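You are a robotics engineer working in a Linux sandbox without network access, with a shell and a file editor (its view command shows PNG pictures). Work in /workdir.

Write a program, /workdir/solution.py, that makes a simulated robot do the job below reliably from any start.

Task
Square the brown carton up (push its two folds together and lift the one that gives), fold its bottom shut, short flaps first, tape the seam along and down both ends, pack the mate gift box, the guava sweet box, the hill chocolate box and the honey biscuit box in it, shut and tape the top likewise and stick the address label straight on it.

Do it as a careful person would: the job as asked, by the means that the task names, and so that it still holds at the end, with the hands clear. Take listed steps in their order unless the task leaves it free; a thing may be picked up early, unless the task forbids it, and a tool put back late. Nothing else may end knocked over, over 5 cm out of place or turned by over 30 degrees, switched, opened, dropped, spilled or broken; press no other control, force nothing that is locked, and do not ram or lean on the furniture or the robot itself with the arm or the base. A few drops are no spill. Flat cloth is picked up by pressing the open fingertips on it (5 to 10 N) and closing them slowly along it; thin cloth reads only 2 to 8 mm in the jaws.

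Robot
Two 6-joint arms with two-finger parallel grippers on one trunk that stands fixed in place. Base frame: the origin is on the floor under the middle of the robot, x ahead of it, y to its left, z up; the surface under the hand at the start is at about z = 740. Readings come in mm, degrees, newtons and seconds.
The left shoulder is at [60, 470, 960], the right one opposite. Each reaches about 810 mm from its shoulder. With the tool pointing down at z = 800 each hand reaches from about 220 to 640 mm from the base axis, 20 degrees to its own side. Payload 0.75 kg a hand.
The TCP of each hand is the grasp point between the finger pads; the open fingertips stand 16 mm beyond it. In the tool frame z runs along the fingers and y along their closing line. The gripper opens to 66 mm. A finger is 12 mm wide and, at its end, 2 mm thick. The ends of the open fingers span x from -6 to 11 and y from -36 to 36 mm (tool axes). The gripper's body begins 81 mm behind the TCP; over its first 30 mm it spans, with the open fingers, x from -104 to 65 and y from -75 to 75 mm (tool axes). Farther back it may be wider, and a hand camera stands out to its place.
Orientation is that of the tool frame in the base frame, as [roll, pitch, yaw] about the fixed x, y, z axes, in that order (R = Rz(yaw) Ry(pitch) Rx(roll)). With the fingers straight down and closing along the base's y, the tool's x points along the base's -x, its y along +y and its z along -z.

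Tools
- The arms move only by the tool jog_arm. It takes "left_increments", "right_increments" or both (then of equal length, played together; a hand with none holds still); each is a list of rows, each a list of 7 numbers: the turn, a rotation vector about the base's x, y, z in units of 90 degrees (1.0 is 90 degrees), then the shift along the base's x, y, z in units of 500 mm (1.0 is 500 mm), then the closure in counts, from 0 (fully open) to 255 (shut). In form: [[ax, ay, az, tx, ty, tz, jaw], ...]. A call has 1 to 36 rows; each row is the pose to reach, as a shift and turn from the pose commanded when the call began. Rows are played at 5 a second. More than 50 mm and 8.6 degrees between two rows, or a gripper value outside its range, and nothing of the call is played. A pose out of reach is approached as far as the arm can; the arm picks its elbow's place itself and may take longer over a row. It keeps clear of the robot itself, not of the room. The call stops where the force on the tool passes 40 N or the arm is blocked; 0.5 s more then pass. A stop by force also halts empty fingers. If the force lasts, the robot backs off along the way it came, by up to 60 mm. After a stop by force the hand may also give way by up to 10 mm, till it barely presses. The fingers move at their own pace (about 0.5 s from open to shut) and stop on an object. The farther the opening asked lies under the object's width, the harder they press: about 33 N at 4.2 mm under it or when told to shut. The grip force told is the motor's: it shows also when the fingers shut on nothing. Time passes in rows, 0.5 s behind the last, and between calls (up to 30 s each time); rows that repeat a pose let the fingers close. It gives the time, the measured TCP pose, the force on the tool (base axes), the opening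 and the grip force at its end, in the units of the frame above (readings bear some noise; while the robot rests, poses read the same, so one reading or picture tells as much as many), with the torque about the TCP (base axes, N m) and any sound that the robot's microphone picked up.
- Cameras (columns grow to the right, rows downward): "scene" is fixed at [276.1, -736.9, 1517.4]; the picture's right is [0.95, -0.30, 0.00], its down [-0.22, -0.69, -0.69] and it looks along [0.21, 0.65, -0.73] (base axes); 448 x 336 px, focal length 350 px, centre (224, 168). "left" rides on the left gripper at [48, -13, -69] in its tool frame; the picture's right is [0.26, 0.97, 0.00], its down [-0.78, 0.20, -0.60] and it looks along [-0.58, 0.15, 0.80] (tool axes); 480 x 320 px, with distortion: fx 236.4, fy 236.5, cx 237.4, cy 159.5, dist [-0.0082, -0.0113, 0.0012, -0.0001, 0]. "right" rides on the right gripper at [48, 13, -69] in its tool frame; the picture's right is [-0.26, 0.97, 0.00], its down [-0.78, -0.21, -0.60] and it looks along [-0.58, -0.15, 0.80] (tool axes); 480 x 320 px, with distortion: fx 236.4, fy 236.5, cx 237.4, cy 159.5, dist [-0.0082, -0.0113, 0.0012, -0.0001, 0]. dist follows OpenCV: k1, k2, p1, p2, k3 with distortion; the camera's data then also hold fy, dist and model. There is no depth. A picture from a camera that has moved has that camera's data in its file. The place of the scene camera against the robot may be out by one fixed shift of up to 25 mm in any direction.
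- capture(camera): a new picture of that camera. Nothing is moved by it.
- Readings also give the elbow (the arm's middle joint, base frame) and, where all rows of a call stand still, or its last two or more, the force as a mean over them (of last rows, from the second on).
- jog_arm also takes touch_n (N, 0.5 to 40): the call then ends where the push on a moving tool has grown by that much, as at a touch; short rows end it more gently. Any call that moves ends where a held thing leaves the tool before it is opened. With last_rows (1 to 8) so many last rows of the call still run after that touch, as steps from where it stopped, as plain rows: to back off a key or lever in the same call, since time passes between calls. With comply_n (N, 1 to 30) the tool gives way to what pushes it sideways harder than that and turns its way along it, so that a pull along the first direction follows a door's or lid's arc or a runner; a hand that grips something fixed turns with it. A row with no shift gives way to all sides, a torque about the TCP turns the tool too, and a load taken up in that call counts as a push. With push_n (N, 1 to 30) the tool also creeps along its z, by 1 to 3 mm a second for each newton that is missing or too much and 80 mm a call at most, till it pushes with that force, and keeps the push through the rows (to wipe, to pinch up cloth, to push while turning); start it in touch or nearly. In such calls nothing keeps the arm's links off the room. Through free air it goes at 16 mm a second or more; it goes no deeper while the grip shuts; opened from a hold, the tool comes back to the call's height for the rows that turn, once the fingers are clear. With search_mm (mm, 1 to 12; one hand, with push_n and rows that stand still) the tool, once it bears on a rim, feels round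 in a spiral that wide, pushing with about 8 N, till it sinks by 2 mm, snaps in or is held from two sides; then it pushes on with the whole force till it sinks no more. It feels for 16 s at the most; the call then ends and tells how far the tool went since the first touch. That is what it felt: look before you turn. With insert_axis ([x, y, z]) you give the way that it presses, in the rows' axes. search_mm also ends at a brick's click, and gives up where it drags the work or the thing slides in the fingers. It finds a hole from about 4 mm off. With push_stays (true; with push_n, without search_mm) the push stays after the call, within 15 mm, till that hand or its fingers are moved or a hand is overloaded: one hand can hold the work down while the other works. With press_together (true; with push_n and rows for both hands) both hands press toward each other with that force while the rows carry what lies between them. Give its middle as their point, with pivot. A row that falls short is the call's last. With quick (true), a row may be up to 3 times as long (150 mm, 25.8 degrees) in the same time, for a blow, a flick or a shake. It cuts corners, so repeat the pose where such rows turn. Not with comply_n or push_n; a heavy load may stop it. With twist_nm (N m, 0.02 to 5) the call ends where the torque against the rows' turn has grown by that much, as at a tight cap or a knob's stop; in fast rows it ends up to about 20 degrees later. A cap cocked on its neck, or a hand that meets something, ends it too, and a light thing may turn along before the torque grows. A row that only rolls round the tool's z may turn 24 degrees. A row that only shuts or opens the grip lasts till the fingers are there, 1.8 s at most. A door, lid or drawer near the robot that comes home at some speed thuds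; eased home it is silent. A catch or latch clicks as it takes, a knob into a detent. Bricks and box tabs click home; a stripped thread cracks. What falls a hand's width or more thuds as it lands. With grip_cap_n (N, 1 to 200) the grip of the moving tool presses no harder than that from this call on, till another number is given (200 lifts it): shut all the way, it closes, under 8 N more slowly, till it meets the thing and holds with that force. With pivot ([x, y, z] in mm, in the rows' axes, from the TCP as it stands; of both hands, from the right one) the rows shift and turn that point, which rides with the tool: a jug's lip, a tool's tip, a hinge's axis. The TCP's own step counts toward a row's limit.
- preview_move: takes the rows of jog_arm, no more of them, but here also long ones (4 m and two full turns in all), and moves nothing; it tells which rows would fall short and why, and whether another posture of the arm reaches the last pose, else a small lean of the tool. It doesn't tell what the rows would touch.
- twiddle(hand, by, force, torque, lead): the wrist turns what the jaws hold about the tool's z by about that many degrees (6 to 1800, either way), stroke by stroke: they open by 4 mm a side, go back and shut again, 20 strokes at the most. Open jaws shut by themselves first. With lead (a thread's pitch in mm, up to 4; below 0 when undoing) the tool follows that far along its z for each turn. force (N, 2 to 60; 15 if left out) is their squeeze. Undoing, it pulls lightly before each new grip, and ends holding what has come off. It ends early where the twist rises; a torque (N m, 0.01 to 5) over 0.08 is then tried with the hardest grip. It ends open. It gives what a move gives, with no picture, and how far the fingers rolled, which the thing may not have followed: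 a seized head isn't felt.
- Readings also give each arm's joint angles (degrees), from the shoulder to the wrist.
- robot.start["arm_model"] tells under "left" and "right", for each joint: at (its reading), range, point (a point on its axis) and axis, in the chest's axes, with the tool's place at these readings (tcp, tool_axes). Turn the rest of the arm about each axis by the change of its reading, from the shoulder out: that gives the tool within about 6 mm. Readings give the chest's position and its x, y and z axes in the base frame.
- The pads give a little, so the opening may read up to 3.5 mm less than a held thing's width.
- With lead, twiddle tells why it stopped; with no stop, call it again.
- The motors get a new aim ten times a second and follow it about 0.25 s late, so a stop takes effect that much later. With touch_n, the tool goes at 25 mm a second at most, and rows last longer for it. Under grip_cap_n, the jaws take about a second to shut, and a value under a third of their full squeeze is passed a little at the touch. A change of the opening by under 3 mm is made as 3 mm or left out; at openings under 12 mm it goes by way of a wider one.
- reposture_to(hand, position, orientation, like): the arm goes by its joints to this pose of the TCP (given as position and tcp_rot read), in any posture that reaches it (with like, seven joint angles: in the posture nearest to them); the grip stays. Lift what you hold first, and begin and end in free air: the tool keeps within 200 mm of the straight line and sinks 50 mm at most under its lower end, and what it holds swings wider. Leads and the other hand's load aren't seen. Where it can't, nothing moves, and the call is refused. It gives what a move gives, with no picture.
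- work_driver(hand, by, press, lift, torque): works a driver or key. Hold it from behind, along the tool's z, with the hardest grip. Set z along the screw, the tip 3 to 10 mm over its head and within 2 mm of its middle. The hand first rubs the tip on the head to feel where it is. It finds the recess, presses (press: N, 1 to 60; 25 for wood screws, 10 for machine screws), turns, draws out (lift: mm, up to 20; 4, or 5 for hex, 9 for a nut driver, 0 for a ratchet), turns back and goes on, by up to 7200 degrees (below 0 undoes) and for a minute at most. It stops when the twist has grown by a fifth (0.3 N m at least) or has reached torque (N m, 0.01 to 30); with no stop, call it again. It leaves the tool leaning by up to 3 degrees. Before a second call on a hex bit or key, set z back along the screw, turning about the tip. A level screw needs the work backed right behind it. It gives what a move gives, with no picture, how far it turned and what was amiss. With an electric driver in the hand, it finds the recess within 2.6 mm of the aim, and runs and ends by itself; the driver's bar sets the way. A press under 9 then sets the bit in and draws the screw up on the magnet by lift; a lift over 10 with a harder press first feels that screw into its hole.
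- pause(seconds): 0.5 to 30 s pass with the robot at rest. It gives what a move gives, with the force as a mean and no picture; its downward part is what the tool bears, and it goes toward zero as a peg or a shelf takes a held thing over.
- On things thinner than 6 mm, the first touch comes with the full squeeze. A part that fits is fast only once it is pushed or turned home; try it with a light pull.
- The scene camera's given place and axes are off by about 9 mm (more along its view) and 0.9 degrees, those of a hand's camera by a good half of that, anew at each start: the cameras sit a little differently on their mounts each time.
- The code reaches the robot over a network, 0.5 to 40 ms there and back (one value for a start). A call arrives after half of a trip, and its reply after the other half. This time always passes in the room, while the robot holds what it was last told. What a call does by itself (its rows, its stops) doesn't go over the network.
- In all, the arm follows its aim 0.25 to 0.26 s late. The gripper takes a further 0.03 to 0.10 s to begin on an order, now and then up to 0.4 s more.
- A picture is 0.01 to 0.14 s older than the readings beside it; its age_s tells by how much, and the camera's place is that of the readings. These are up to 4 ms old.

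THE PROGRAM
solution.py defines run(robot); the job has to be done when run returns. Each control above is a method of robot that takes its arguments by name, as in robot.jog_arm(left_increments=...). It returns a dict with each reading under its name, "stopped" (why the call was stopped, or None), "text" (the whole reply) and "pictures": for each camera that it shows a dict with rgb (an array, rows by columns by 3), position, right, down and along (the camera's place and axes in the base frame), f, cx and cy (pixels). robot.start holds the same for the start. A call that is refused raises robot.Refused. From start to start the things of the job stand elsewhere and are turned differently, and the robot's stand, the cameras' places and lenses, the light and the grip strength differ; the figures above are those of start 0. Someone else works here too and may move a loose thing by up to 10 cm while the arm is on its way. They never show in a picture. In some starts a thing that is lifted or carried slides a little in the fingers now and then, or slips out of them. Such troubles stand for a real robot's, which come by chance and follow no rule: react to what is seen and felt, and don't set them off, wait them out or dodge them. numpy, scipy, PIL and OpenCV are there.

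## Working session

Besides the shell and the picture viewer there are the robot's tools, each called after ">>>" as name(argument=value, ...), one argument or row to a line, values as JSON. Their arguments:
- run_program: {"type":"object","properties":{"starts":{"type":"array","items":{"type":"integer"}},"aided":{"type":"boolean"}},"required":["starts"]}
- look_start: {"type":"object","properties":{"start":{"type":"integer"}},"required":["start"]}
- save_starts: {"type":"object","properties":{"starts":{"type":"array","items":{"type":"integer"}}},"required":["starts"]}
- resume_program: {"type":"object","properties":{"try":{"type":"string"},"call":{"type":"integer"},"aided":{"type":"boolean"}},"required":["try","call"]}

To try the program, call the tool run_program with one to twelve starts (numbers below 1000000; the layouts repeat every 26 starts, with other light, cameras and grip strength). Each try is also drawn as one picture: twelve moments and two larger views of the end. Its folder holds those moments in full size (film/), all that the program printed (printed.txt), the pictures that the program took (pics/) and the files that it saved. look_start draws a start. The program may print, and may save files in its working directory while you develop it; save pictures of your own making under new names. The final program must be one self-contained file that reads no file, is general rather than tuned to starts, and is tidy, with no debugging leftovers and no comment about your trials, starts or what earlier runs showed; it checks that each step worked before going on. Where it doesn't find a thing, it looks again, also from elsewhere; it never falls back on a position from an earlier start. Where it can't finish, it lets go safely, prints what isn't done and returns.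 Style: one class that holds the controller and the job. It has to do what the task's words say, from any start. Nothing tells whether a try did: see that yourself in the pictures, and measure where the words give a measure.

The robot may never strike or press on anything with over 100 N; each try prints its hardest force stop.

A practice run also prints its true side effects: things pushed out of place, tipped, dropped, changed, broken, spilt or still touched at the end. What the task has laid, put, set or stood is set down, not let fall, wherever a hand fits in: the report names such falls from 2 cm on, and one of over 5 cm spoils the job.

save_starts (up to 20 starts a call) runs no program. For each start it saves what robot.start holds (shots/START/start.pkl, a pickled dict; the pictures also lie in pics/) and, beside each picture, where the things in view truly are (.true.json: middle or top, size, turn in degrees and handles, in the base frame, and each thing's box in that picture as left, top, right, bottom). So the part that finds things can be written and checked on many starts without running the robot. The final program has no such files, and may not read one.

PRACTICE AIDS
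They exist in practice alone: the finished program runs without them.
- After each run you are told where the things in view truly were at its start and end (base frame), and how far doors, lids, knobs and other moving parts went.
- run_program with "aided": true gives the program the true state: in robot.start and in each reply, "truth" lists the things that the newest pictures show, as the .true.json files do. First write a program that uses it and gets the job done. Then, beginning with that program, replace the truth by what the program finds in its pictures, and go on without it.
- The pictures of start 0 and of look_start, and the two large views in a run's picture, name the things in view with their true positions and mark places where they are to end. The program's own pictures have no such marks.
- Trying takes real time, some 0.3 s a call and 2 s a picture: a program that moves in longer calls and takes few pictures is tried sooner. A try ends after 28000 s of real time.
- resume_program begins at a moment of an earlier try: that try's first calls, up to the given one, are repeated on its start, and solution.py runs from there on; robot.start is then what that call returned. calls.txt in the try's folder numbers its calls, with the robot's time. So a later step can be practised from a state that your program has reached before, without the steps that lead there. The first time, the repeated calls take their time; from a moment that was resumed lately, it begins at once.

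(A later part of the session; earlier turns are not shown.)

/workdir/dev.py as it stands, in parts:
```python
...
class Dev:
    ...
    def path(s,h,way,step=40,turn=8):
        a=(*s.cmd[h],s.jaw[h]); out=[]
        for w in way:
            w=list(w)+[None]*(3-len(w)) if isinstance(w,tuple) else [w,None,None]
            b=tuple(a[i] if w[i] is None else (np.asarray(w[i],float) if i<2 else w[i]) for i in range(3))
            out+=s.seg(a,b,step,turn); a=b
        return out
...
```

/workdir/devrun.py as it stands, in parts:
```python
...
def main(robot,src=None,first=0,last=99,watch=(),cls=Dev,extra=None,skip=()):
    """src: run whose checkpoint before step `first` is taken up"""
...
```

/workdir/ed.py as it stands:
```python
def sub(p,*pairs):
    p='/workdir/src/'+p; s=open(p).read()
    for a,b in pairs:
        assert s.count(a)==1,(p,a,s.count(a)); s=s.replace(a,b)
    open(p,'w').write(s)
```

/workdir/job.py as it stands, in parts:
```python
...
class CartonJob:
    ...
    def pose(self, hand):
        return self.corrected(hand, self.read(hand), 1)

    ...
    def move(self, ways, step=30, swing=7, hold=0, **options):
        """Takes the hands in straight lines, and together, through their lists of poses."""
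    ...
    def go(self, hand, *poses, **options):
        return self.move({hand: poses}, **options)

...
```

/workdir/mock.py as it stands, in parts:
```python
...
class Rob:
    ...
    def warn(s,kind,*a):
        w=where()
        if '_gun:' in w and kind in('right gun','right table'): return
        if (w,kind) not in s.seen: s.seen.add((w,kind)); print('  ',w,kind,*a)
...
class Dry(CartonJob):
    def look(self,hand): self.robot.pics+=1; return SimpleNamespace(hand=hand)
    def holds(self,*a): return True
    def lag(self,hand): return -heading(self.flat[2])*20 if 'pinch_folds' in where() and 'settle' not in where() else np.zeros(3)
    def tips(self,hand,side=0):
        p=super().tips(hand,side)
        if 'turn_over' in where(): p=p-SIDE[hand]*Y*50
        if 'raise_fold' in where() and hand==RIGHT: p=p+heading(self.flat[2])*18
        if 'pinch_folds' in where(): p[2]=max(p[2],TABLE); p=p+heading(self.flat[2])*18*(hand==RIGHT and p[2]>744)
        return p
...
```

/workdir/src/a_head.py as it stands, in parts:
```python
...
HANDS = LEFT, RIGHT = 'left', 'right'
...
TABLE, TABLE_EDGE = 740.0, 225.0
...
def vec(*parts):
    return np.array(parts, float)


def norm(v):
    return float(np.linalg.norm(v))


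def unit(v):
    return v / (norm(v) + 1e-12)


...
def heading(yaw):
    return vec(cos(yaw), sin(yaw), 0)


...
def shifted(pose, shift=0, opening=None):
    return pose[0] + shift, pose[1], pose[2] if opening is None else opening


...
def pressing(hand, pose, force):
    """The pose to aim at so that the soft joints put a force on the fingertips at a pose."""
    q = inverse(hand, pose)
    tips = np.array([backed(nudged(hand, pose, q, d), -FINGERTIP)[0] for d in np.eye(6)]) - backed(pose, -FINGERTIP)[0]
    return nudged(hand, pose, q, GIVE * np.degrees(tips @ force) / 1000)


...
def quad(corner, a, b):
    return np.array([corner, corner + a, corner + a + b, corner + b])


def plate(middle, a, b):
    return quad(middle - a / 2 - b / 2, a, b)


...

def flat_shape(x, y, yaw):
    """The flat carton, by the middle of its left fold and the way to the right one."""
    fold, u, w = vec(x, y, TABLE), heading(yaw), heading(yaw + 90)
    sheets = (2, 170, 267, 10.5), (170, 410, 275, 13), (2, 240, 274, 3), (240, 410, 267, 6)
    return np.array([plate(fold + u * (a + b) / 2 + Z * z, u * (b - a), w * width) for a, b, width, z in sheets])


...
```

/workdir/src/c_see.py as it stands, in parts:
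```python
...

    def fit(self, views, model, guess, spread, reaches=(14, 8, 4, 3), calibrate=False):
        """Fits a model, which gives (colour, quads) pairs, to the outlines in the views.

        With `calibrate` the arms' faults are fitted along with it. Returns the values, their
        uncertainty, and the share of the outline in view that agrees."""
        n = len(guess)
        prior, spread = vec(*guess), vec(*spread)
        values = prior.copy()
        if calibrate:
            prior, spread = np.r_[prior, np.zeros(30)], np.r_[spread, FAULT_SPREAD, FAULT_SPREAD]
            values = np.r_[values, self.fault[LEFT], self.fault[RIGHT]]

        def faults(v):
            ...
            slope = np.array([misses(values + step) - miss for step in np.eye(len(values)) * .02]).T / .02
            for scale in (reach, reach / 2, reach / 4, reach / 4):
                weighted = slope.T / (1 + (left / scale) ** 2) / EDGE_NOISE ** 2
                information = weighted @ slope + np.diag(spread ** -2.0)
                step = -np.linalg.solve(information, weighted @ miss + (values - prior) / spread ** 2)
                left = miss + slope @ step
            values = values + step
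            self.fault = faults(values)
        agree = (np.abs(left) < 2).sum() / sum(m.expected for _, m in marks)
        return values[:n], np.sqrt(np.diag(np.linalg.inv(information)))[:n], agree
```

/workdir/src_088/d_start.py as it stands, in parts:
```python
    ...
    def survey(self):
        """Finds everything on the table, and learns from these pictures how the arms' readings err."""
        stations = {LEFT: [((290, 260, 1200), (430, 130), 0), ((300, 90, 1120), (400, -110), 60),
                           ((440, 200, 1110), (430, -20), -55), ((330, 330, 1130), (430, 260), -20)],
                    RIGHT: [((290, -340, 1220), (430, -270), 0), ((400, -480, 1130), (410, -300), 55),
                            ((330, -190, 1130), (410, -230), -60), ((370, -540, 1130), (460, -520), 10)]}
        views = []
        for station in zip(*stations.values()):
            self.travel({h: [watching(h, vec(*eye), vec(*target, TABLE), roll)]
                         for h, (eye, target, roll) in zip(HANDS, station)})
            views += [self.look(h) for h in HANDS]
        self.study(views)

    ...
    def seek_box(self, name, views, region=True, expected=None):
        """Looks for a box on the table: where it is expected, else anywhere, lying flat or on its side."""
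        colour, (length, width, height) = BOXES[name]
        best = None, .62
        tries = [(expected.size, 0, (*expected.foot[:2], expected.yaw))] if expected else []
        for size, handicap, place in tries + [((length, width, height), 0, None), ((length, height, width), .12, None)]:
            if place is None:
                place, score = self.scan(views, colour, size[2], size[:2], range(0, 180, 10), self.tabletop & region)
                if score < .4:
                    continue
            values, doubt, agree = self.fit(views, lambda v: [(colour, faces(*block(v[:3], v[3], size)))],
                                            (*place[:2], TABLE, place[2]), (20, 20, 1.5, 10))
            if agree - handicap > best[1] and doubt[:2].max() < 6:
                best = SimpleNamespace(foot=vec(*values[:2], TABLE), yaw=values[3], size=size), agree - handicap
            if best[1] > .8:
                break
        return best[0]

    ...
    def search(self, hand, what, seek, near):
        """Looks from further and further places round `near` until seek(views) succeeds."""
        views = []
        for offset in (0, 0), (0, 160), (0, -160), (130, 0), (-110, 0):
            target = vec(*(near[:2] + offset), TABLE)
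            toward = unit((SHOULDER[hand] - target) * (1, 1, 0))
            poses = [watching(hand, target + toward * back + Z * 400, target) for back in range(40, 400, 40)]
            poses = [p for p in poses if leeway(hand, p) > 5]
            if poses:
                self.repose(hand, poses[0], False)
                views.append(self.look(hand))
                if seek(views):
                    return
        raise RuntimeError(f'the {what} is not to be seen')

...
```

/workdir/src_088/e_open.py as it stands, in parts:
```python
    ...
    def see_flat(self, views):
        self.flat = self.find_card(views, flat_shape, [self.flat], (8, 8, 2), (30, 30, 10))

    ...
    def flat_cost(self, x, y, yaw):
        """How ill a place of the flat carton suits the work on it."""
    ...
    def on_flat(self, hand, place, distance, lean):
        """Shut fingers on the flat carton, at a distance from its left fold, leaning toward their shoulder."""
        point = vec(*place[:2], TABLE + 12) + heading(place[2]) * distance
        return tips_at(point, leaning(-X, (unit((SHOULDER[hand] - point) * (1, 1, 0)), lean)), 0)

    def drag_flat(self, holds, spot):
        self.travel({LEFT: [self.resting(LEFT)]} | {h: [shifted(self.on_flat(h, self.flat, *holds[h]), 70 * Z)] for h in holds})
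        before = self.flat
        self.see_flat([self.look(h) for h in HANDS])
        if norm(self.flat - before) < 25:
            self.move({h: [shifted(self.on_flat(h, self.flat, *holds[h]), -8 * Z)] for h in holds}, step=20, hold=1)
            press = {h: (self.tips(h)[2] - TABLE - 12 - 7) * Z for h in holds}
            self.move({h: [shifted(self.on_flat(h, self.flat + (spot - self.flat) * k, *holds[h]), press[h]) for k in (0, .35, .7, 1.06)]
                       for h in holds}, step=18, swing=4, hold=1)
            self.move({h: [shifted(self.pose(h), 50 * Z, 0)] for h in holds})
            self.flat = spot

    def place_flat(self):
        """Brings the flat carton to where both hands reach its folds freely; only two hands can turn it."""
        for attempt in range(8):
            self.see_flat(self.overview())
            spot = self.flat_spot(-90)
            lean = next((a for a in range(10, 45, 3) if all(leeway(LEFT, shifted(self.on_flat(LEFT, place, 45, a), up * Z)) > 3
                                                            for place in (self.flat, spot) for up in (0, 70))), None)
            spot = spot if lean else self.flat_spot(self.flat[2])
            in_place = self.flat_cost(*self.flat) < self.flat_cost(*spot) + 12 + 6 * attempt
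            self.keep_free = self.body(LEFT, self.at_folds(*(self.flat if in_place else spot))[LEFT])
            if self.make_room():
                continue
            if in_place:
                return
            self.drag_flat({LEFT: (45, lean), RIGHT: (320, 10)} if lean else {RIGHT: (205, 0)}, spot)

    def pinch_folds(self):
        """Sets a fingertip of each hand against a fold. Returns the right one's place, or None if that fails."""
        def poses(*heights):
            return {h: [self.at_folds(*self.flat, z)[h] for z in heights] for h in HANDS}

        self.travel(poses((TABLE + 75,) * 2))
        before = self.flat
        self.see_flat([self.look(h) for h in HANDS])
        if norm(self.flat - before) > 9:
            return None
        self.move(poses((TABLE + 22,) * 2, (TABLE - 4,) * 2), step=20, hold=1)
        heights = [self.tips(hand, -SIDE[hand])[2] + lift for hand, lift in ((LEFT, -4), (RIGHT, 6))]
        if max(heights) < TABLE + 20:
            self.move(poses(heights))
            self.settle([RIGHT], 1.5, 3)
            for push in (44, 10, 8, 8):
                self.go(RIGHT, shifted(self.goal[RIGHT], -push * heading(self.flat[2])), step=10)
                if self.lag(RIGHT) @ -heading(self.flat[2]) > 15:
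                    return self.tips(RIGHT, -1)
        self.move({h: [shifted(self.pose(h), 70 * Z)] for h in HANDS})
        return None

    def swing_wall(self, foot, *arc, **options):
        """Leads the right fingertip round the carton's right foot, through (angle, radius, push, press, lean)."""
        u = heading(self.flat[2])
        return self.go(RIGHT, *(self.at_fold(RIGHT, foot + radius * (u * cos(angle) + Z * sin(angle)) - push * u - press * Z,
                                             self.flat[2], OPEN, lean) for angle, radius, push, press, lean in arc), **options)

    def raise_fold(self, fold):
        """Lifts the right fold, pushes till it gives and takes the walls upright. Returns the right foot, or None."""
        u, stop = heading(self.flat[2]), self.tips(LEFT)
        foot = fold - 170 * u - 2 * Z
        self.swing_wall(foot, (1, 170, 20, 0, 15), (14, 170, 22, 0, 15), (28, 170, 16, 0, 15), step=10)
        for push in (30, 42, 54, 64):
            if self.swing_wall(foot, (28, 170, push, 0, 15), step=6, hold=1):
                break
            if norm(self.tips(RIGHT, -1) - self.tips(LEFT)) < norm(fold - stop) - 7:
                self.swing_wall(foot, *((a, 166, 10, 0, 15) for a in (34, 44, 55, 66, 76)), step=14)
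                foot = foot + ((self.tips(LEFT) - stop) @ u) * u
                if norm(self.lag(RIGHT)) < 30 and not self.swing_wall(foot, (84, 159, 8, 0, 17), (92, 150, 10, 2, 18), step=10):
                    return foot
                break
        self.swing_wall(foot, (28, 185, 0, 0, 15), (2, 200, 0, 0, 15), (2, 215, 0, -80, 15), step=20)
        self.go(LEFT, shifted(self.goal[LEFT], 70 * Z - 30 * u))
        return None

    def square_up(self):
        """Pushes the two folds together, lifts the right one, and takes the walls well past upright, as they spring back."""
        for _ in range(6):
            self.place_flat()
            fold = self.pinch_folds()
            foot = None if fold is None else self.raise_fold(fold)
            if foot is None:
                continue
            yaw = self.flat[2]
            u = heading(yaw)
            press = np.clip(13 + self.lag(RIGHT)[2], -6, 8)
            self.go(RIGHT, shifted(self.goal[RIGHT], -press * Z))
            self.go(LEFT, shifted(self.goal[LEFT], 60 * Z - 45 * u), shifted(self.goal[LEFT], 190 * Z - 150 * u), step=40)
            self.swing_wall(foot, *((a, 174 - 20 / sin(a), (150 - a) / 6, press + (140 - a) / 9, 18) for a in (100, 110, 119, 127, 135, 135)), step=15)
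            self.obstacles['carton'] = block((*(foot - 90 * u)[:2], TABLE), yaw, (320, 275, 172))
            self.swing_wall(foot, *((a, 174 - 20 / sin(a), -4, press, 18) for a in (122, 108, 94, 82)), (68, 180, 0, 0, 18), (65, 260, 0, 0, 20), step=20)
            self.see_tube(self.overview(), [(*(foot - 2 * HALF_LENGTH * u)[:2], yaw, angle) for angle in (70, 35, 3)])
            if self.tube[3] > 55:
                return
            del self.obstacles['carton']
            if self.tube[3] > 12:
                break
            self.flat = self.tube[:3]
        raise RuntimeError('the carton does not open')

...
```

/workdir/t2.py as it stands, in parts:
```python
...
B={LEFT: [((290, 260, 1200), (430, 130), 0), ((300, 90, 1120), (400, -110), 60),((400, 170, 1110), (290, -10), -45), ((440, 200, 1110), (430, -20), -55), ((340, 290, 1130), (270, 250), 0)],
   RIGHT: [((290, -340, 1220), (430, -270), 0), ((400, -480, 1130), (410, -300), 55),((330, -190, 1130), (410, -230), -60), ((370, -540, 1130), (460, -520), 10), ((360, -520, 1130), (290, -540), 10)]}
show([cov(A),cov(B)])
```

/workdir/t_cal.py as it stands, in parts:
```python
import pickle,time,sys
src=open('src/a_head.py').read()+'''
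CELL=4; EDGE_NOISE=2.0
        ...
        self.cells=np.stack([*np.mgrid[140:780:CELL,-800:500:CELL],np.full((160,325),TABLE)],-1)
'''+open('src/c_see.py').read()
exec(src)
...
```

View /workdir/view/a.png

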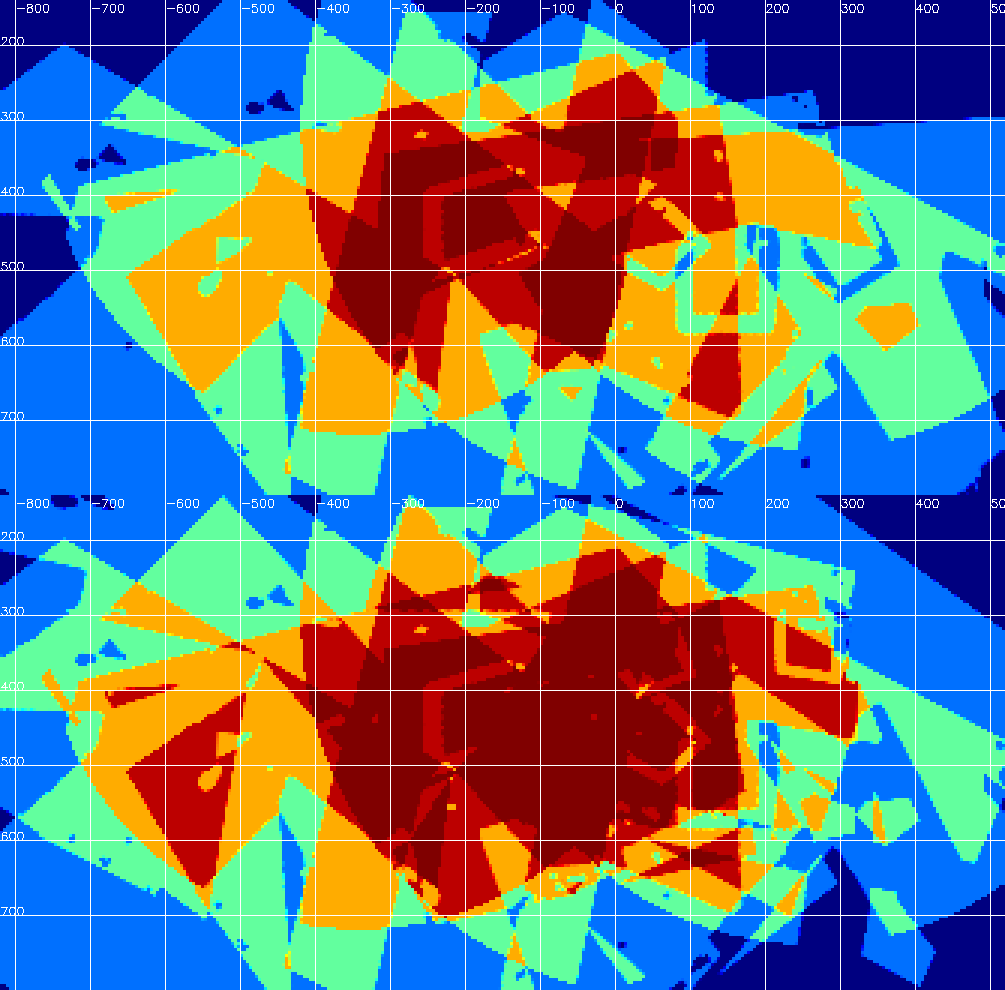

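```bash
cd /workdir; python3 - <<'E'
from ed import sub
sub('d_start.py',
("""((440, 200, 1110), (430, -20), -55), ((330, 330, 1130), (430, 260), -20)],""",
 """((440, 200, 1110), (430, -20), -55), ((330, 330, 1130), (430, 260), -20),
                           ((340, 290, 1130), (270, 250), 0)],"""),
("""((330, -190, 1130), (410, -230), -60), ((370, -540, 1130), (460, -520), 10)]}""",
 """((330, -190, 1130), (410, -230), -60), ((370, -540, 1130), (460, -520), 10),
                            ((360, -520, 1130), (290, -540), 10)]}"""),
("(20, 20, 1.5, 10))","(20, 20, 1.5, 10), play=3)"),
("(130, 0), (-110, 0):","(130, 0), (-130, -60), (-130, 120):"))
sub('c_see.py',
("reaches=(14, 8, 4, 3), calibrate=False):","reaches=(14, 8, 4, 3), calibrate=False, play=2):"),
("and the share of the outline in view that agrees.","and the share of the outline in view that agrees within `play` pixels."),
("(np.abs(left) < 2).sum()","(np.abs(left) < play).sum()"))
sub('a_head.py',
('''def flat_shape(x, y, yaw):
    """The flat carton, by the middle of its left fold and the way to the right one."""
    fold, u, w = vec(x, y, TABLE), heading(yaw), heading(yaw + 90)
    sheets = (2, 170, 267, 10.5), (170, 410, 275, 13), (2, 240, 274, 3), (240, 410, 267, 6)
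    return np.array([plate(fold + u * (a + b) / 2 + Z * z, u * (b - a), w * width) for a, b, width, z in sheets])
''','''def flat_shape(x, y, yaw, gape=0):
    """The flat carton, by the middle of its left fold, the way to the right one, and how far its sheets gape."""
    fold, u, w = vec(x, y, TABLE), heading(yaw), heading(yaw + 90)
    sheets = (2, 170, 267, 10.5, 0, 1), (170, 410, 275, 13, 1, 0), (2, 240, 274, 3, 0, 0), (240, 410, 267, 6, 0, 1)
    return np.array([quad(fold + u * a + Z * (z + up * gape) - w * width / 2, u * (b - a) + Z * rise * gape, w * width)
                     for a, b, width, z, up, rise in sheets])
'''))
sub('e_open.py',
("[self.flat], (8, 8, 2), (30, 30, 10))","[(*self.flat, 0)], (8, 8, 2, 0), (30, 30, 10, 10))[:3]"),
("""        before = self.flat
        self.see_flat([self.look(h) for h in HANDS])
        if norm(self.flat - before) < 25:
            self.move({h: [shifted(self.on_flat(h, self.flat, *holds[h]), -8 * Z)] for h in holds}, step=20, hold=1)
            press = {h: (self.tips(h)[2] - TABLE - 12 - 7) * Z for h in holds}
            self.move({h: [shifted(self.on_flat(h, self.flat + (spot - self.flat) * k, *holds[h]), press[h]) for k in (0, .35, .7, 1.06)]
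                       for h in holds}, step=18, swing=4, hold=1)
            self.move({h: [shifted(self.pose(h), 50 * Z, 0)] for h in holds})
            self.flat = spot
""","""        self.move({h: [pressing(h, shifted(self.on_flat(h, self.flat, *holds[h]), -2 * Z), -8 * Z)] for h in holds}, step=20, hold=1)
        touch, push = {h: (self.tips(h)[2] - TABLE - 12) * Z for h in holds}, 3 * unit((spot - self.flat) * (1, 1, 0)) - 13 * Z
        self.move({h: [pressing(h, shifted(self.on_flat(h, self.flat + (spot - self.flat) * k, *holds[h]), touch[h]), push)
                       for k in (0, .35, .7, 1.04)] for h in holds}, step=18, swing=4, hold=1)
        self.move({h: [shifted(self.pose(h), 50 * Z, 0)] for h in holds})
        self.flat = spot
"""),
("""            in_place = self.flat_cost(*self.flat) < self.flat_cost(*spot) + 12 + 6 * attempt
""","""            in_place = (self.flat_cost(*self.flat) < self.flat_cost(*spot) + 12 + 6 * attempt
                        or norm((spot - self.flat) * (1, 1, 3)) < 14 + 4 * attempt)
"""),
("        if norm(self.flat - before) > 9:\n","        if abs((self.flat - before)[:2] @ heading(before[2])[:2]) > 11 or norm(self.flat - before) > 35:\n"),
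("((LEFT, -4), (RIGHT, 6))","((LEFT, -4), (RIGHT, 3.5))"),
("""        for push in (30, 42, 54, 64):
            if self.swing_wall(foot, (28, 170, push, 0, 15), step=6, hold=1):
                break
""","""        for push in (30, 41, 50, 57, 64, 70):
            stopped = self.swing_wall(foot, (28, 170, push, 0, 15), step=6, hold=1)
"""),
("""(84, 159, 8, 0, 17), (92, 150, 10, 2, 18), step=10):
                    return foot
                break
""","""(84, 162, 8, 0, 17), (92, 157, 10, 0, 18), step=10):
                    return foot
                break
            if stopped:
                break
"""),
("""            press = np.clip(13 + self.lag(RIGHT)[2], -6, 8)
            self.go(RIGHT, shifted(self.goal[RIGHT], -press * Z))
""","""            press = np.clip(4 + self.lag(RIGHT)[2], -10, 6)
            self.go(RIGHT, shifted(self.goal[RIGHT], -(press + 9) * Z))
"""))
E
sh build.sh; python3 mock.py 0 16 | cut -c1-200; python3 vw.py 089_13 1 3 p127; python3 lg.py 089_13 82 130 | cut -c1-250 | sed 's/ mate \[.*//' | grep -v 'seek_box\|look left\|look right'
```

```text
start 0
    [(270, 315, 75, True), (326, 167, 131, True), (375, 255, 120, True), (497, 194, -89, True)]
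   square_up:1080>place_flat:1028>drag_flat:1008 left table -44 [398. -69. 678.]
   square_up:1080>place_flat:1028>drag_flat:1008 left reach -1 [398. -69. 678.] [58. 70. 48.  0. 42. 60.]
   square_up:1080>place_flat:1028>drag_flat:1010 left table -7 [358. -40. 722.]
    flat [381. -15. -90.] 2
   fold_long_flaps:1226>trap_short_flaps:1216 hands 0 left part [ -4.  78. -74.] right part [ -22.   78. -105.] left at [285. -66. 941.]
   fold_long_flaps:1226>trap_short_flaps:1221 hands 0 left part [16. 14. -8.] right part [-28.  63. -40.] left at [306. -44. 904.]
   tape:1365>lay_tape:1333 hands 0 left part [  22.   78. -105.] right part [-6.  2. 16.] left at [370. -20. 904.]
   t 419 calls 230 pics 44 findthi 9+1; makeroo 20+0; squareup 36+2; standup 19+0; foldfla 14+0; foldfla 25+1; tapebot 65+1; turnove 29+1; packbox 66+1; foldfla 13+0; foldfla 25+1; tapetop 64+1; stick
start 16
    [(315, 345, 90, True), (417, 314, -87, True), (510, 330, 90, True), (285, 195, 105, True)]
   square_up:1080>place_flat:1028>drag_flat:1008 left table -8 [361.   5. 715.]
   square_up:1081>pinch_folds:1040 left feeder -2 [362.  56. 755.]
   square_up:1081>pinch_folds:1043 left feeder -2 [362.  56. 755.]
    flat [360.  35. -90.] 84
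   tape:1365>lay_tape:1333 hands 0 left part [  22.   78. -105.] right part [-6.  2. 16.] left at [348. -19. 989.]
   fold_long_flaps:1226>trap_short_flaps:1216 hands 0 left part [  4.  78. -74.] right part [ -22.   78. -105.] left at [305. -69. 861.]
   fold_long_flaps:1226>trap_short_flaps:1222 hands -1 left part [-0. 14. -8.] right part [-22.  78. -74.] left at [305. -44. 906.]
   stick_label:1499>take_label:1479 left label -2 [440. 208. 824.]
   t 429 calls 240 pics 45 findthi 10+1; makeroo 32+1; squareup 36+2; standup 20+0; foldfla 14+0; foldfla 24+1; tapebot 65+1; turnove 30+1; packbox 61+1; foldfla 13+0; foldfla 25+1; tapetop 64+1; stic
 fit see_tube:969>find_card:957 [364 96 -90 70] -> [376 92 -92 75] sd [1 1 0 0] agree 0.70
 fit see_tube:969>find_card:957 [372 96 -90 70] -> [376 92 -92 75] sd [1 1 0 0] agree 0.69
 fit see_tube:969>find_card:957 [380 128 -90 51] -> [384 94 -90 60] sd [2 1 0 0] agree 0.45
 fit see_tube:969>find_card:957 [372 96 -90 35] -> [393 88 -91 56] sd [3 1 1 2] agree 0.25
 fit see_tube:969>find_card:957 [388 112 -92 55] -> [382 94 -91 64] sd [2 1 0 2] agree 0.42
 fit see_tube:969>find_card:957 [372 96 -90 3] -> [406 88 -91 45] sd [3 1 1 2] agree 0.29
== step 3 stand it up: call 82 sim 94 wall 241
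#83 t98 stand_up:1113>travel r14 | r [222 -93 919] lag [1 1 0] F [1 2 3] w 66.0
 T front [373 -29 742] -91 0 bbf 0 bw 106 fbf 0 lbf -0 lw 74 rbf 0 rw 74
#84 t99 stand_up:1114 r3 | r [269 -77 910] lag [2 2 1] F [-2 -4 3] w 66.0
 P85 front [373 -29 742] -91 0 bbf 0 bw 106 fbf 0 lbf -0 lw 74 rbf 0 rw 74
#86 t101 stand_up:1115 r5 | r [270 -77 913] lag [1 1 0] F [0 -4 4] w 2.8
 P87 front [373 -29 742] -91 0 bbf -3 bw 106 fbf 0 lbf -0 lw 74 rbf 0 rw 74
#88 t108 stand_up:1129 r36 | r [312 -157 993] lag [2 0 1] F [1 0 1] w 2.5
 P89 front [419 -21 882] 157 87 bbf -2 bw 104 fbf 0 lbf -0 lw 76 rbf 0 rw 76
#90 t110 stand_up:1131 r4 | r [316 -155 980] lag [-1 -1 -7] F [1 1 13] w 2.8
 P91 front [422 -15 876] 157 90 bbf -0 btf -1 bw 105 fbf 0 lbf -0 lw 75 rbf 0 rw 75
#92 t112 stand_up:1132 r1 | r [316 -155 980] lag [-1 -2 -7] F [0 1 1] w 39.8
 P93 front [423 -15 876] 157 90 bbf -1 btf -1 bw 105 fbf 0 lbf -0 lw 75 rbf 0 rw 75
#94 t113 stand_up:1133 r3 | r [291 -147 1037] lag [1 0 1] F [1 1 -3] w 39.8
 P95 front [423 -15 876] 157 90 bbf -1 btf -1 bw 105 fbf 0 lbf -0 lw 75 rbf 0 rw 75
#96 t115 overview:943>travel r7 | l [327 189 1122] lag [-1 0 -4] F [1 -1 0] w 66 | r [328 -336 1112] lag [0 1 0] F [5 1 3] w 65.8
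 T front [423 -15 876] 157 90 bbf -1 btf -1 bw 105 fbf 0 lbf -0 lw 75 rbf 0 rw 75
 fit see_carton:1148>find_card:957 [356 -90 69 -15 0 0 0 0] -> [362 -85 68 -17 0 -7 -2 -4] sd [1 0 0 1 8 2 2 4] agree 0.70
 fit see_carton:1148>find_card:957 [372 -90 67 -15 0 0 0 0] -> [363 -85 68 -17 0 -7 -2 -4] sd [1 0 0 1 8 2 2 4] agree 0.70
== step 4 fold the short bottom flaps: call 98 sim 115 wall 290
#99 t117 fold_short_flaps:1176>travel r6 | l [249 -37 1036] lag [1 -1 -1] F [-5 11 -5] w 66 | r [457 -151 1036] lag [2 0 -1] F [-7 -5 -4] w 65.8
 T front [423 -15 876] 157 90 bbf -1 btf -1 bw 105 fbf 0 lbf -0 lw 75 rbf 0 rw 75
#100 t118 <lambda>:1528>fold_short_flaps:1177 r3 | l [243 -48 991] lag [-2 -1 -2] F [4 -5 2] w 66 | r [466 -142 990] lag [2 1 -2] F [1 0 3] w 65.8
 P101 front [423 -15 876] 157 90 bbf -1 btf -1 bw 105 fbf 0 lbf -0 lw 75 rbf 0 rw 75
#102 t119 <lambda>:1528>fold_short_flaps:1178 r1 | l [242 -48 989] lag [0 -1 0] F [3 -5 3] w 3 | r [468 -141 990] lag [0 1 -1] F [0 -1 3] w 2.5
 P103 front [422 -14 876] 158 90 bbf -1 btf -1 bw 106 fbf 0 lbf 2 lw 74 rbf 1 rw 74
#104 t122 <lambda>:1528>fold_short_flaps:1185 r9 | l [253 -54 989] lag [2 0 0] F [6 -12 3] w 2 | r [480 -150 990] lag [0 1 0] F [-6 -5 -2] w 2.5
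 P105 front [408 -7 876] 157 90 bbf -1 bw 89 fbf 0 lbf 0 lw 91 rbf 0 rw 91
#106 t122 fold_short_flaps:1189>follow r2 | l [263 -59 990] lag [4 0 -1] F [-6 10 -2] w 13 | r [470 -148 989] lag [-3 4 -1] F [-5 -4 -2] w 12.9
 T front [414 -11 876] 157 90 bbf -1 fbf 0 lbf 6 rbf 4
#107 t123 fold_short_flaps:1189>follow r2 | l [271 -65 986] lag [6 2 1] F [-1 -2 5] w 19 | r [461 -143 989] lag [-4 4 -2] F [-4 -6 -1] w 18.6
 T front [417 -13 876] 157 90 bbf -1 bw 94 fbf 0 lbf 13 lw 86 rbf 12 rw 86
#108 t124 fold_short_flaps:1189>follow r2 | l [280 -70 985] lag [8 2 0] F [-2 -3 4] w 25 | r [453 -138 987] lag [-6 4 -2] F [0 -3 0] w 24.6
 T front [420 -15 876] 158 90 bbf -1 bw 96 fbf 0 lbf 20 lw 84 rbf 18 rw 84
#109 t125 fold_short_flaps:1189>follow r2 | l [290 -74 982] lag [8 2 -2] F [-1 -6 2] w 31 | r [440 -131 982] lag [-4 1 -1] F [2 -4 0] w 30.6
 T front [422 -15 876] 157 90 bbf -1 bw 96 fbf -1 lbf 33 lw 84 rbf 28 rw 84
#110 t126 fold_short_flaps:1189>follow r2 | l [307 -78 976] lag [2 1 -2] F [0 -8 4] w 37 | r [428 -127 973] lag [-2 1 1] F [-2 -6 0] w 36.6
 T front [424 -15 876] 156 90 bbf -2 bw 95 fbf -2 lbf 48 lw 85 rbf 43 rw 85
#111 t127 fold_short_flaps:1189>follow r2 | l [320 -81 968] lag [-3 1 -3] F [0 -8 3] w 40 | r [417 -123 965] lag [0 2 -1] F [-3 -6 1] w 40.0
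 T front [424 -15 876] 155 90 bbf -2 bw 94 fbf -2 lbf 62 lw 86 rbf 61 rw 86
#112 t128 fold_short_flaps:1189>follow r2 | l [327 -80 956] lag [-8 -1 -5] F [0 -7 4] w 35 | r [412 -119 952] lag [3 -2 -1] F [-6 -6 3] w 36.1
 T front [424 -12 876] 155 90 bbf -2 bw 93 fbf -2 lbf 76 lw 87 rbf 75 rw 87
#113 t129 fold_short_flaps:1189>follow r2 | l [328 -77 938] lag [-12 -3 -3] F [2 -6 4] w 28 | r [410 -116 935] lag [8 -7 0] F [-8 -4 3] w 28.1
 T front [424 -11 876] 154 90 bbf -2 btf -1 fbf -2 lbf 91 rbf 92
#114 t130 fold_short_flaps:1189>follow r2 | l [324 -73 920] lag [-11 -5 3] F [3 -1 6] w 19 | r [412 -116 922] lag [10 -8 0] F [-10 -4 2] w 19.3
 T front [424 -11 876] 154 90 bbf -2 btf -1 fbf -2 lbf 98 rbf 107
== step 5 fold the long bottom flaps: call 114 sim 130 wall 334
#115 t132 fold_long_flaps:1224>trap_short_flaps:1214 r9 | l [300 -70 920] lag [-3 -1 -6] F [4 -8 1] w 0 | r [365 -87 906] lag [2 -1 -2] F [5 7 0] w 65.8
 T front [417 -12 876] 154 90 bbf -2 fbf -2 lbf 94 rbf 101
#116 t133 trap_short_flaps:1216>settle r1 | r [366 -86 906] lag [2 -2 -2] F [4 6 3] w 65.3
 T front [417 -12 876] 154 90 bbf -2 fbf -2 lbf 94 rbf 101
#117 t136 fold_long_flaps:1224>trap_short_flaps:1217 r14 | l [309 16 1043] lag [-1 -1 1] F [1 -1 2] w 0.0
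 T front [418 -12 876] 154 90 bbf -2 fbf -2 lbf 94 rbf 101
#118 t140 fold_long_flaps:1224>trap_short_flaps:1219 r16 | l [278 -57 982] lag [3 2 -18] F [-4 5 6] w 0.0
 T front [418 -12 876] 154 90 bbf -2 fbf 61 lbf 94 rbf 101
#119 t144 fold_long_flaps:1224>trap_short_flaps:1220 r16 | r [356 -162 1040] lag [-2 2 5] F [5 3 -1] w 0.0
 T front [418 -13 876] 154 90 bbf -1 fbf 62 lbf 89 rbf 87
#120 t148 fold_long_flaps:1226 r21 | l [285 -43 1036] lag [1 0 2] F [0 0 -4] w 0 | r [383 -104 988] lag [-5 1 -9] F [-2 -2 7] w 0.0
 T front [416 -16 876] 154 90 bbf 52 btf 4 fbf 46 lbf 89 rbf 89
#121 t153 fold_long_flaps:1228 r22 | r [380 -104 1034] lag [-2 1 6] F [0 0 -2] w 0.0
 T front [415 -14 876] 154 90 bbf 46 fbf 46 lbf 89 rbf 89
#122 t156 overview:943>travel r7 | l [327 189 1117] lag [0 -1 0] F [0 -1 -2] w 66 | r [327 -335 1111] lag [1 0 0] F [0 0 -3] w 66.0
 T front [415 -14 876] 154 90 bbf 46 fbf 46 lbf 89 rbf 89
 fit see_carton:1148>find_card:957 [372 -90 59 0 88 88 50 50] -> [371 -92 63 -3 88 88 44 44] sd [0 1 0 0 8 8 1 1] agree 0.80
== end: call 124 sim 156 wall 416 {'jog_arm': 368 'capture': 36}
[{'name': 'leaflet' 'centre': [801 -233 873] 'size': [420 193 265] 'yaw': -96 'tilt': 0 'foot_top_z': [740 1005]}] ['brown carton' 'mate gift box' 'brown carton inside' 'guava sweet box' 'hill chocolate box' 'honey biscuit box' 'address label' 'brown
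#125 t158 travel:490 r7 | r [699 -258 953] lag [3 -1 1] F [-12 -5 -1] w 66.0
 T front [415 -14 876] 154 90 bbf 46 fbf 46 lbf 89 rbf 89
 P127 front [415 -14 876] 154 90 bbf 46 fbf 46 lbf 89 rbf 89
```

View /workdir/view/a.png

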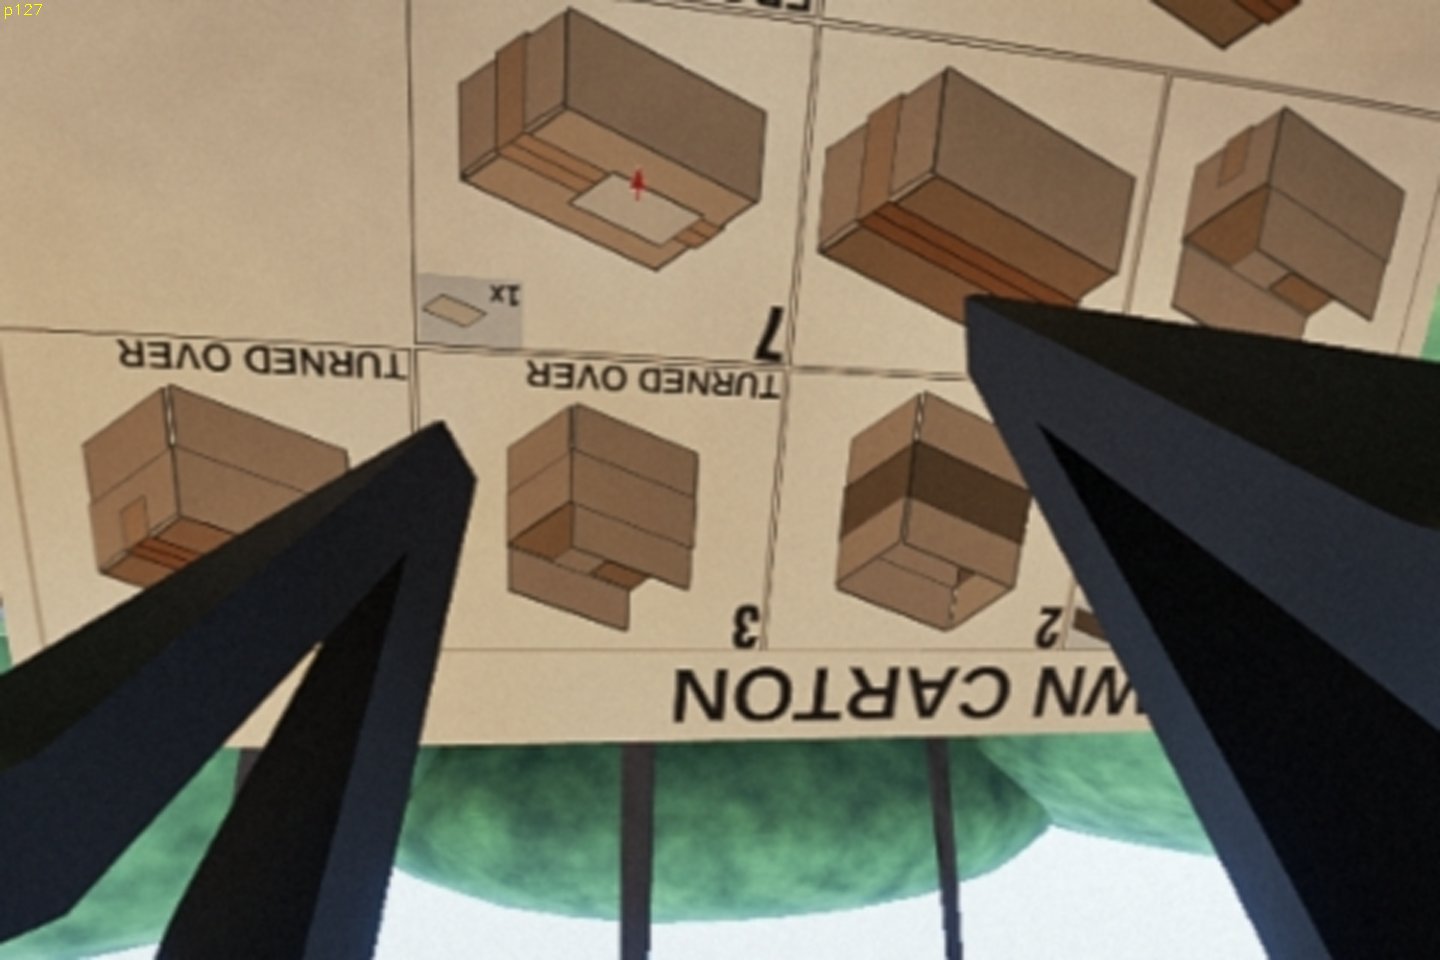

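```bash
cd /workdir; sed -i "s/        if 'turn_over' in where(): p=p-SIDE\[hand\]\*Y\*50/&\n        if 'drag_flat' in where(): p[2]=TABLE+12/; s/        if '_gun:' in w and kind in('right gun','right table'): return/&\n        if 'drag_flat' in w and 'table' in kind or kind=='hands' and a[0]>-4: return/" mock.py; cat > solution.py <<'E'
import sys; sys.path.insert(0,'/workdir')
from devrun import *
def run(robot): main(robot,watch=('_label:\\d+$',))
E
```

```text
(no output)
```

>>> run_program(
  starts=[1,2,4,6,7,8,11,16,17,19,22,25],
  aided=true,
)

```text
start 1: the program ran to its end; ended at 463 s after 373 calls; force stops 37, the hardest at 60 N; side effects: none; picture: runs/090_start1/film.png
truly, at the start (base frame, mm): brown carton middle [329.0, -183.0, 742.0], turned -99.0 degrees; mate gift box middle [477.0, 21.0, 760.0], turned -14.0 degrees; brown carton inside top [284.0, -176.0, 828.0], turned -99.0 degrees; guava sweet box middle [274.0, 159.0, 757.0], turned 28.0 degrees; hill chocolate box middle [513.0, 188.0, 753.0], turned 13.0 degrees; honey biscuit box middle [391.0, 173.0, 760.0], turned -62.0 degrees; address label middle [603.0, 21.0, 815.0], turned -103.0 degrees; brown carton left wall middle [334.0, -148.0, 749.0], turned to 2.0 degrees (shut 90.0, open 0.0); brown carton left top flap middle [423.0, -162.0, 749.0], turned to 0.0 degrees (shut 90.0, open 0.0); brown carton front top flap middle [421.0, -197.0, 742.0], turned to 0.0 degrees (shut 90.0, open 0.0); brown carton back wall middle [303.0, -351.0, 752.0], turned to 178.0 degrees (shut 90.0, open 0.0); brown carton back top flap middle [396.0, -365.0, 752.0], turned to 0.0 degrees (shut 90.0, open 0.0); brown carton left bottom flap middle [245.0, -134.0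, 749.0], turned to 0.0 degrees (shut 90.0, open 0.0); brown carton front bottom flap middle [236.0, -168.0, 742.0], turned to 0.0 degrees (shut 90.0, open 0.0); brown carton back bottom flap middle [210.0, -336.0, 752.0], turned to 0.0 degrees (shut 90.0, open 0.0); brown carton right wall middle [298.0, -386.0, 745.0], turned to 2.0 degrees (shut 90.0, open 0.0)
truly, at the end (base frame, mm): brown carton middle [382.0, 22.0, 742.0], turned -96.0 degrees; mate gift box middle [297.0, 302.0, 760.0], turned -90.0 degrees; brown carton inside top [338.0, 27.0, 828.0], turned -96.0 degrees; guava sweet box middle [569.0, 239.0, 757.0], turned 91.0 degrees; hill chocolate box middle [478.0, 242.0, 753.0], turned 90.0 degrees; honey biscuit box middle [389.0, 331.0, 760.0], turned -89.0 degrees; address label middle [603.0, 21.0, 815.0], turned -103.0 degrees; brown carton left wall middle [386.0, 57.0, 749.0], turned to 2.0 degrees (shut 90.0, open 0.0); brown carton right wall middle [359.0, -182.0, 745.0], turned to 2.0 degrees (shut 90.0, open 0.0); brown carton right bottom flap middle [270.0, -172.0, 745.0], turned to 0.1 degrees (shut 90.0, open 0.0); brown carton back wall middle [363.0, -147.0, 752.0], turned to 178.0 degrees (shut 90.0, open 0.0); brown carton left bottom flap middle [297.0, 67.0, 749.0], turned to 0.0 degrees (shut 90.0, open 0.0); brown carton left top flap middle [476.0, 46.0, 749.0], turned to 0.0 degrees (shut 90.0, open 0.0); brown carton right top flap middle [448.0, -192.0, 745.0], turned to 0.1 degrees (shut 90.0, open 0.0); brown carton back bottom flap middle [270.0, -136.0, 751.0], turned to 0.3 degrees (shut 90.0, open 0.0); brown carton back top flap middle [456.0, -158.0, 751.0], turned to 0.2 degrees (shut 90.0, open 0.0)
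truly, parts that move: brown carton left wall turns from 90 (shut) to 0 (open) degrees: 2 at the start, 2 to 2 on the way, 2 at the end; brown carton left top flap turns from 90 (shut) to 0 (open) degrees: 0 at the start, -0.8 to 0.3 on the way, 0 at the end; brown carton front top flap turns from 90 (shut) to 0 (open) degrees: 0 at the start, 0 to 0.8 on the way, 0.3 at the end; brown carton back wall turns from 90 (shut) to 0 (open) degrees: 178 at the start, 178 to 178 on the way, 178 at the end; brown carton back top flap turns from 90 (shut) to 0 (open) degrees: 0 at the start, -0.2 to 0.4 on the way, 0.2 at the end; brown carton left bottom flap turns from 90 (shut) to 0 (open) degrees: 0 at the start, -0.8 to 0.3 on the way, 0 at the end; brown carton front bottom flap turns from 90 (shut) to 0 (open) degrees: 0 at the start, 0 to 0.6 on the way, 0.1 at the end; brown carton back bottom flap turns from 90 (shut) to 0 (open) degrees: 0 at the start, 0 to 0.3 on the way, 0.3 at the end
== step 0 find the things: call 0, sim 0, wall 0
== step 1 make room: call 15, sim 10, wall 52
== step 2 square the carton up: call 63, sim 73, wall 339
FAILED at call 372 Traceback (most recent call last):
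  File "/workdir/devrun.py", line 72, in main
    check(k); link.more={1:'box',2:'box',8:'box',12:'address'}.get(k); say('== step %d %s: call %d, sim %.0f, wall %.0f'%(k,steps[k][0],link.n,j.now['time_s'],time.time()-t0)); steps[k][1]()
                                                                                                                                                                                 ~~~~~~~~~~~^^
  File "/workdir/job.py", line 1100, in square_up
    raise RuntimeError('the carton does not open')
RuntimeError: the carton does not open

start 2: the program ran to its end; ended at 395 s after 340 calls; force stops 0; side effects: none; picture: runs/090_start2/film.png
truly, at the start (base frame, mm): mate gift box middle [314.0, 30.0, 760.0], turned -4.0 degrees; brown carton inside top [326.0, -229.0, 828.0], turned -58.0 degrees; guava sweet box middle [356.0, 133.0, 757.0], turned -132.0 degrees; honey biscuit box middle [498.0, -6.0, 760.0], turned 7.0 degrees; address label middle [615.0, -40.0, 815.0], turned -74.0 degrees; brown carton left wall middle [345.0, -175.0, 749.0], turned to 2.0 degrees (shut 90.0, open 0.0); brown carton front top flap middle [443.0, -155.0, 742.0], turned to 0.0 degrees (shut 90.0, open 0.0); brown carton left top flap middle [421.0, -127.0, 749.0], turned to 0.0 degrees (shut 90.0, open 0.0); brown carton back wall middle [454.0, -349.0, 752.0], turned to 178.0 degrees (shut 90.0, open 0.0); brown carton back top flap middle [533.0, -299.0, 752.0], turned to 0.0 degrees (shut 90.0, open 0.0); brown carton front bottom flap middle [284.0, -255.0, 742.0], turned to 0.0 degrees (shut 90.0, open 0.0); brown carton left bottom flap middle [269.0, -223.0, 749.0], turned to 0.0 degrees (shut 90.0, open 0.0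); brown carton back bottom flap middle [374.0, -399.0, 752.0], turned to 0.0 degrees (shut 90.0, open 0.0); green perch middle [415.0, 820.0, 761.0], turned 0.0 degrees; green perch middle [415.0, 890.0, 761.0], turned 0.0 degrees; label feeder middle [640.0, -33.0, 777.0], turned -74.0 degrees
truly, at the end (base frame, mm): brown carton middle [390.0, -1.0, 742.0], turned -87.0 degrees; mate gift box middle [613.0, 229.0, 760.0], turned 105.0 degrees; guava sweet box middle [436.0, 304.0, 757.0], turned -90.0 degrees; hill chocolate box middle [467.0, 193.0, 753.0], turned 0.0 degrees; honey biscuit box middle [281.0, 254.0, 760.0], turned -89.0 degrees; address label middle [615.0, -40.0, 815.0], turned -74.0 degrees; brown carton right wall middle [400.0, -206.0, 745.0], turned to 2.0 degrees (shut 90.0, open 0.0); brown carton left wall middle [388.0, 34.0, 749.0], turned to 2.0 degrees (shut 90.0, open 0.0); brown carton left bottom flap middle [298.0, 29.0, 748.0], turned to 0.4 degrees (shut 90.0, open 0.0); brown carton back wall middle [398.0, -171.0, 752.0], turned to 178.0 degrees (shut 90.0, open 0.0); brown carton right top flap middle [490.0, -202.0, 745.0], turned to 0.0 degrees (shut 90.0, open 0.0); brown carton left top flap middle [478.0, 38.0, 748.0], turned to 0.3 degrees (shut 90.0, open 0.0); brown carton back top flap middle [492.0, -166.0, 751.0], turned to 0.3 degrees (shut 90.0, open 0.0); brown carton back bottom flap middle [304.0, -176.0, 751.0], turned to 0.3 degrees (shut 90.0, open 0.0); brown carton front bottom flap middle [296.0, -6.0, 742.0], turned to -0.0 degrees (shut 90.0, open 0.0); brown carton front top flap middle [483.0, 3.0, 742.0], turned to 0.0 degrees (shut 90.0, open 0.0)
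truly, parts that move: brown carton left wall turns from 90 (shut) to 0 (open) degrees: 2 at the start, 2 to 2 on the way, 2 at the end; brown carton front top flap turns from 90 (shut) to 0 (open) degrees: 0 at the start, 0 to 0.7 on the way, 0 at the end; brown carton left top flap turns from 90 (shut) to 0 (open) degrees: 0 at the start, -1.2 to 0.3 on the way, 0.3 at the end; brown carton back wall turns from 90 (shut) to 0 (open) degrees: 178 at the start, 178 to 178 on the way, 178 at the end; brown carton back top flap turns from 90 (shut) to 0 (open) degrees: 0 at the start, -0.9 to 0.5 on the way, 0.3 at the end; brown carton front bottom flap turns from 90 (shut) to 0 (open) degrees: 0 at the start, 0 to 0.8 on the way, -0 at the end; brown carton left bottom flap turns from 90 (shut) to 0 (open) degrees: 0 at the start, -0.5 to 0.4 on the way, 0.4 at the end; brown carton back bottom flap turns from 90 (shut) to 0 (open) degrees: 0 at the start, -0.2 to 0.3 on the way, 0.3 at the end
== step 0 find the things: call 0, sim 0, wall 0
== step 1 make room: call 15, sim 11, wall 64
== step 2 square the carton up: call 52, sim 60, wall 284
FAILED at call 339 Traceback (most recent call last):
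  File "/workdir/devrun.py", line 72, in main
    check(k); link.more={1:'box',2:'box',8:'box',12:'address'}.get(k); say('== step %d %s: call %d, sim %.0f, wall %.0f'%(k,steps[k][0],link.n,j.now['time_s'],time.time()-t0)); steps[k][1]()
                                                                                                                                                                                 ~~~~~~~~~~~^^
  File "/workdir/job.py", line 1100, in square_up
    raise RuntimeError('the carton does not open')
RuntimeError: the carton does not open

start 4: the program ran to its end; ended at 632 s after 490 calls; force stops 21, the hardest at 51 N; side effects: none; picture: runs/090_start4/film.png
truly, at the start (base frame, mm): brown carton middle [335.0, -196.0, 742.0], turned -101.0 degrees; mate gift box middle [294.0, 30.0, 760.0], turned 0.0 degrees; brown carton inside top [292.0, -187.0, 828.0], turned -101.0 degrees; guava sweet box middle [277.0, 142.0, 757.0], turned -92.0 degrees; hill chocolate box middle [454.0, 35.0, 753.0], turned 64.0 degrees; honey biscuit box middle [406.0, 173.0, 760.0], turned -2.0 degrees; address label middle [565.0, 43.0, 815.0], turned -102.0 degrees; brown carton front top flap middle [428.0, -214.0, 742.0], turned to 0.0 degrees (shut 90.0, open 0.0); brown carton left top flap middle [431.0, -179.0, 749.0], turned to 0.0 degrees (shut 90.0, open 0.0); brown carton back top flap middle [394.0, -381.0, 752.0], turned to 0.0 degrees (shut 90.0, open 0.0); brown carton left wall middle [342.0, -161.0, 749.0], turned to 2.0 degrees (shut 90.0, open 0.0); brown carton back wall middle [302.0, -362.0, 752.0], turned to 178.0 degrees (shut 90.0, open 0.0); brown carton right top flap middle [384.0, -414.0,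 745.0], turned to -0.0 degrees (shut 90.0, open 0.0); brown carton right wall middle [295.0, -397.0, 745.0], turned to 2.0 degrees (shut 90.0, open 0.0); brown carton front bottom flap middle [243.0, -177.0, 742.0], turned to 0.0 degrees (shut 90.0, open 0.0); brown carton left bottom flap middle [254.0, -143.0, 749.0], turned to 0.0 degrees (shut 90.0, open 0.0)
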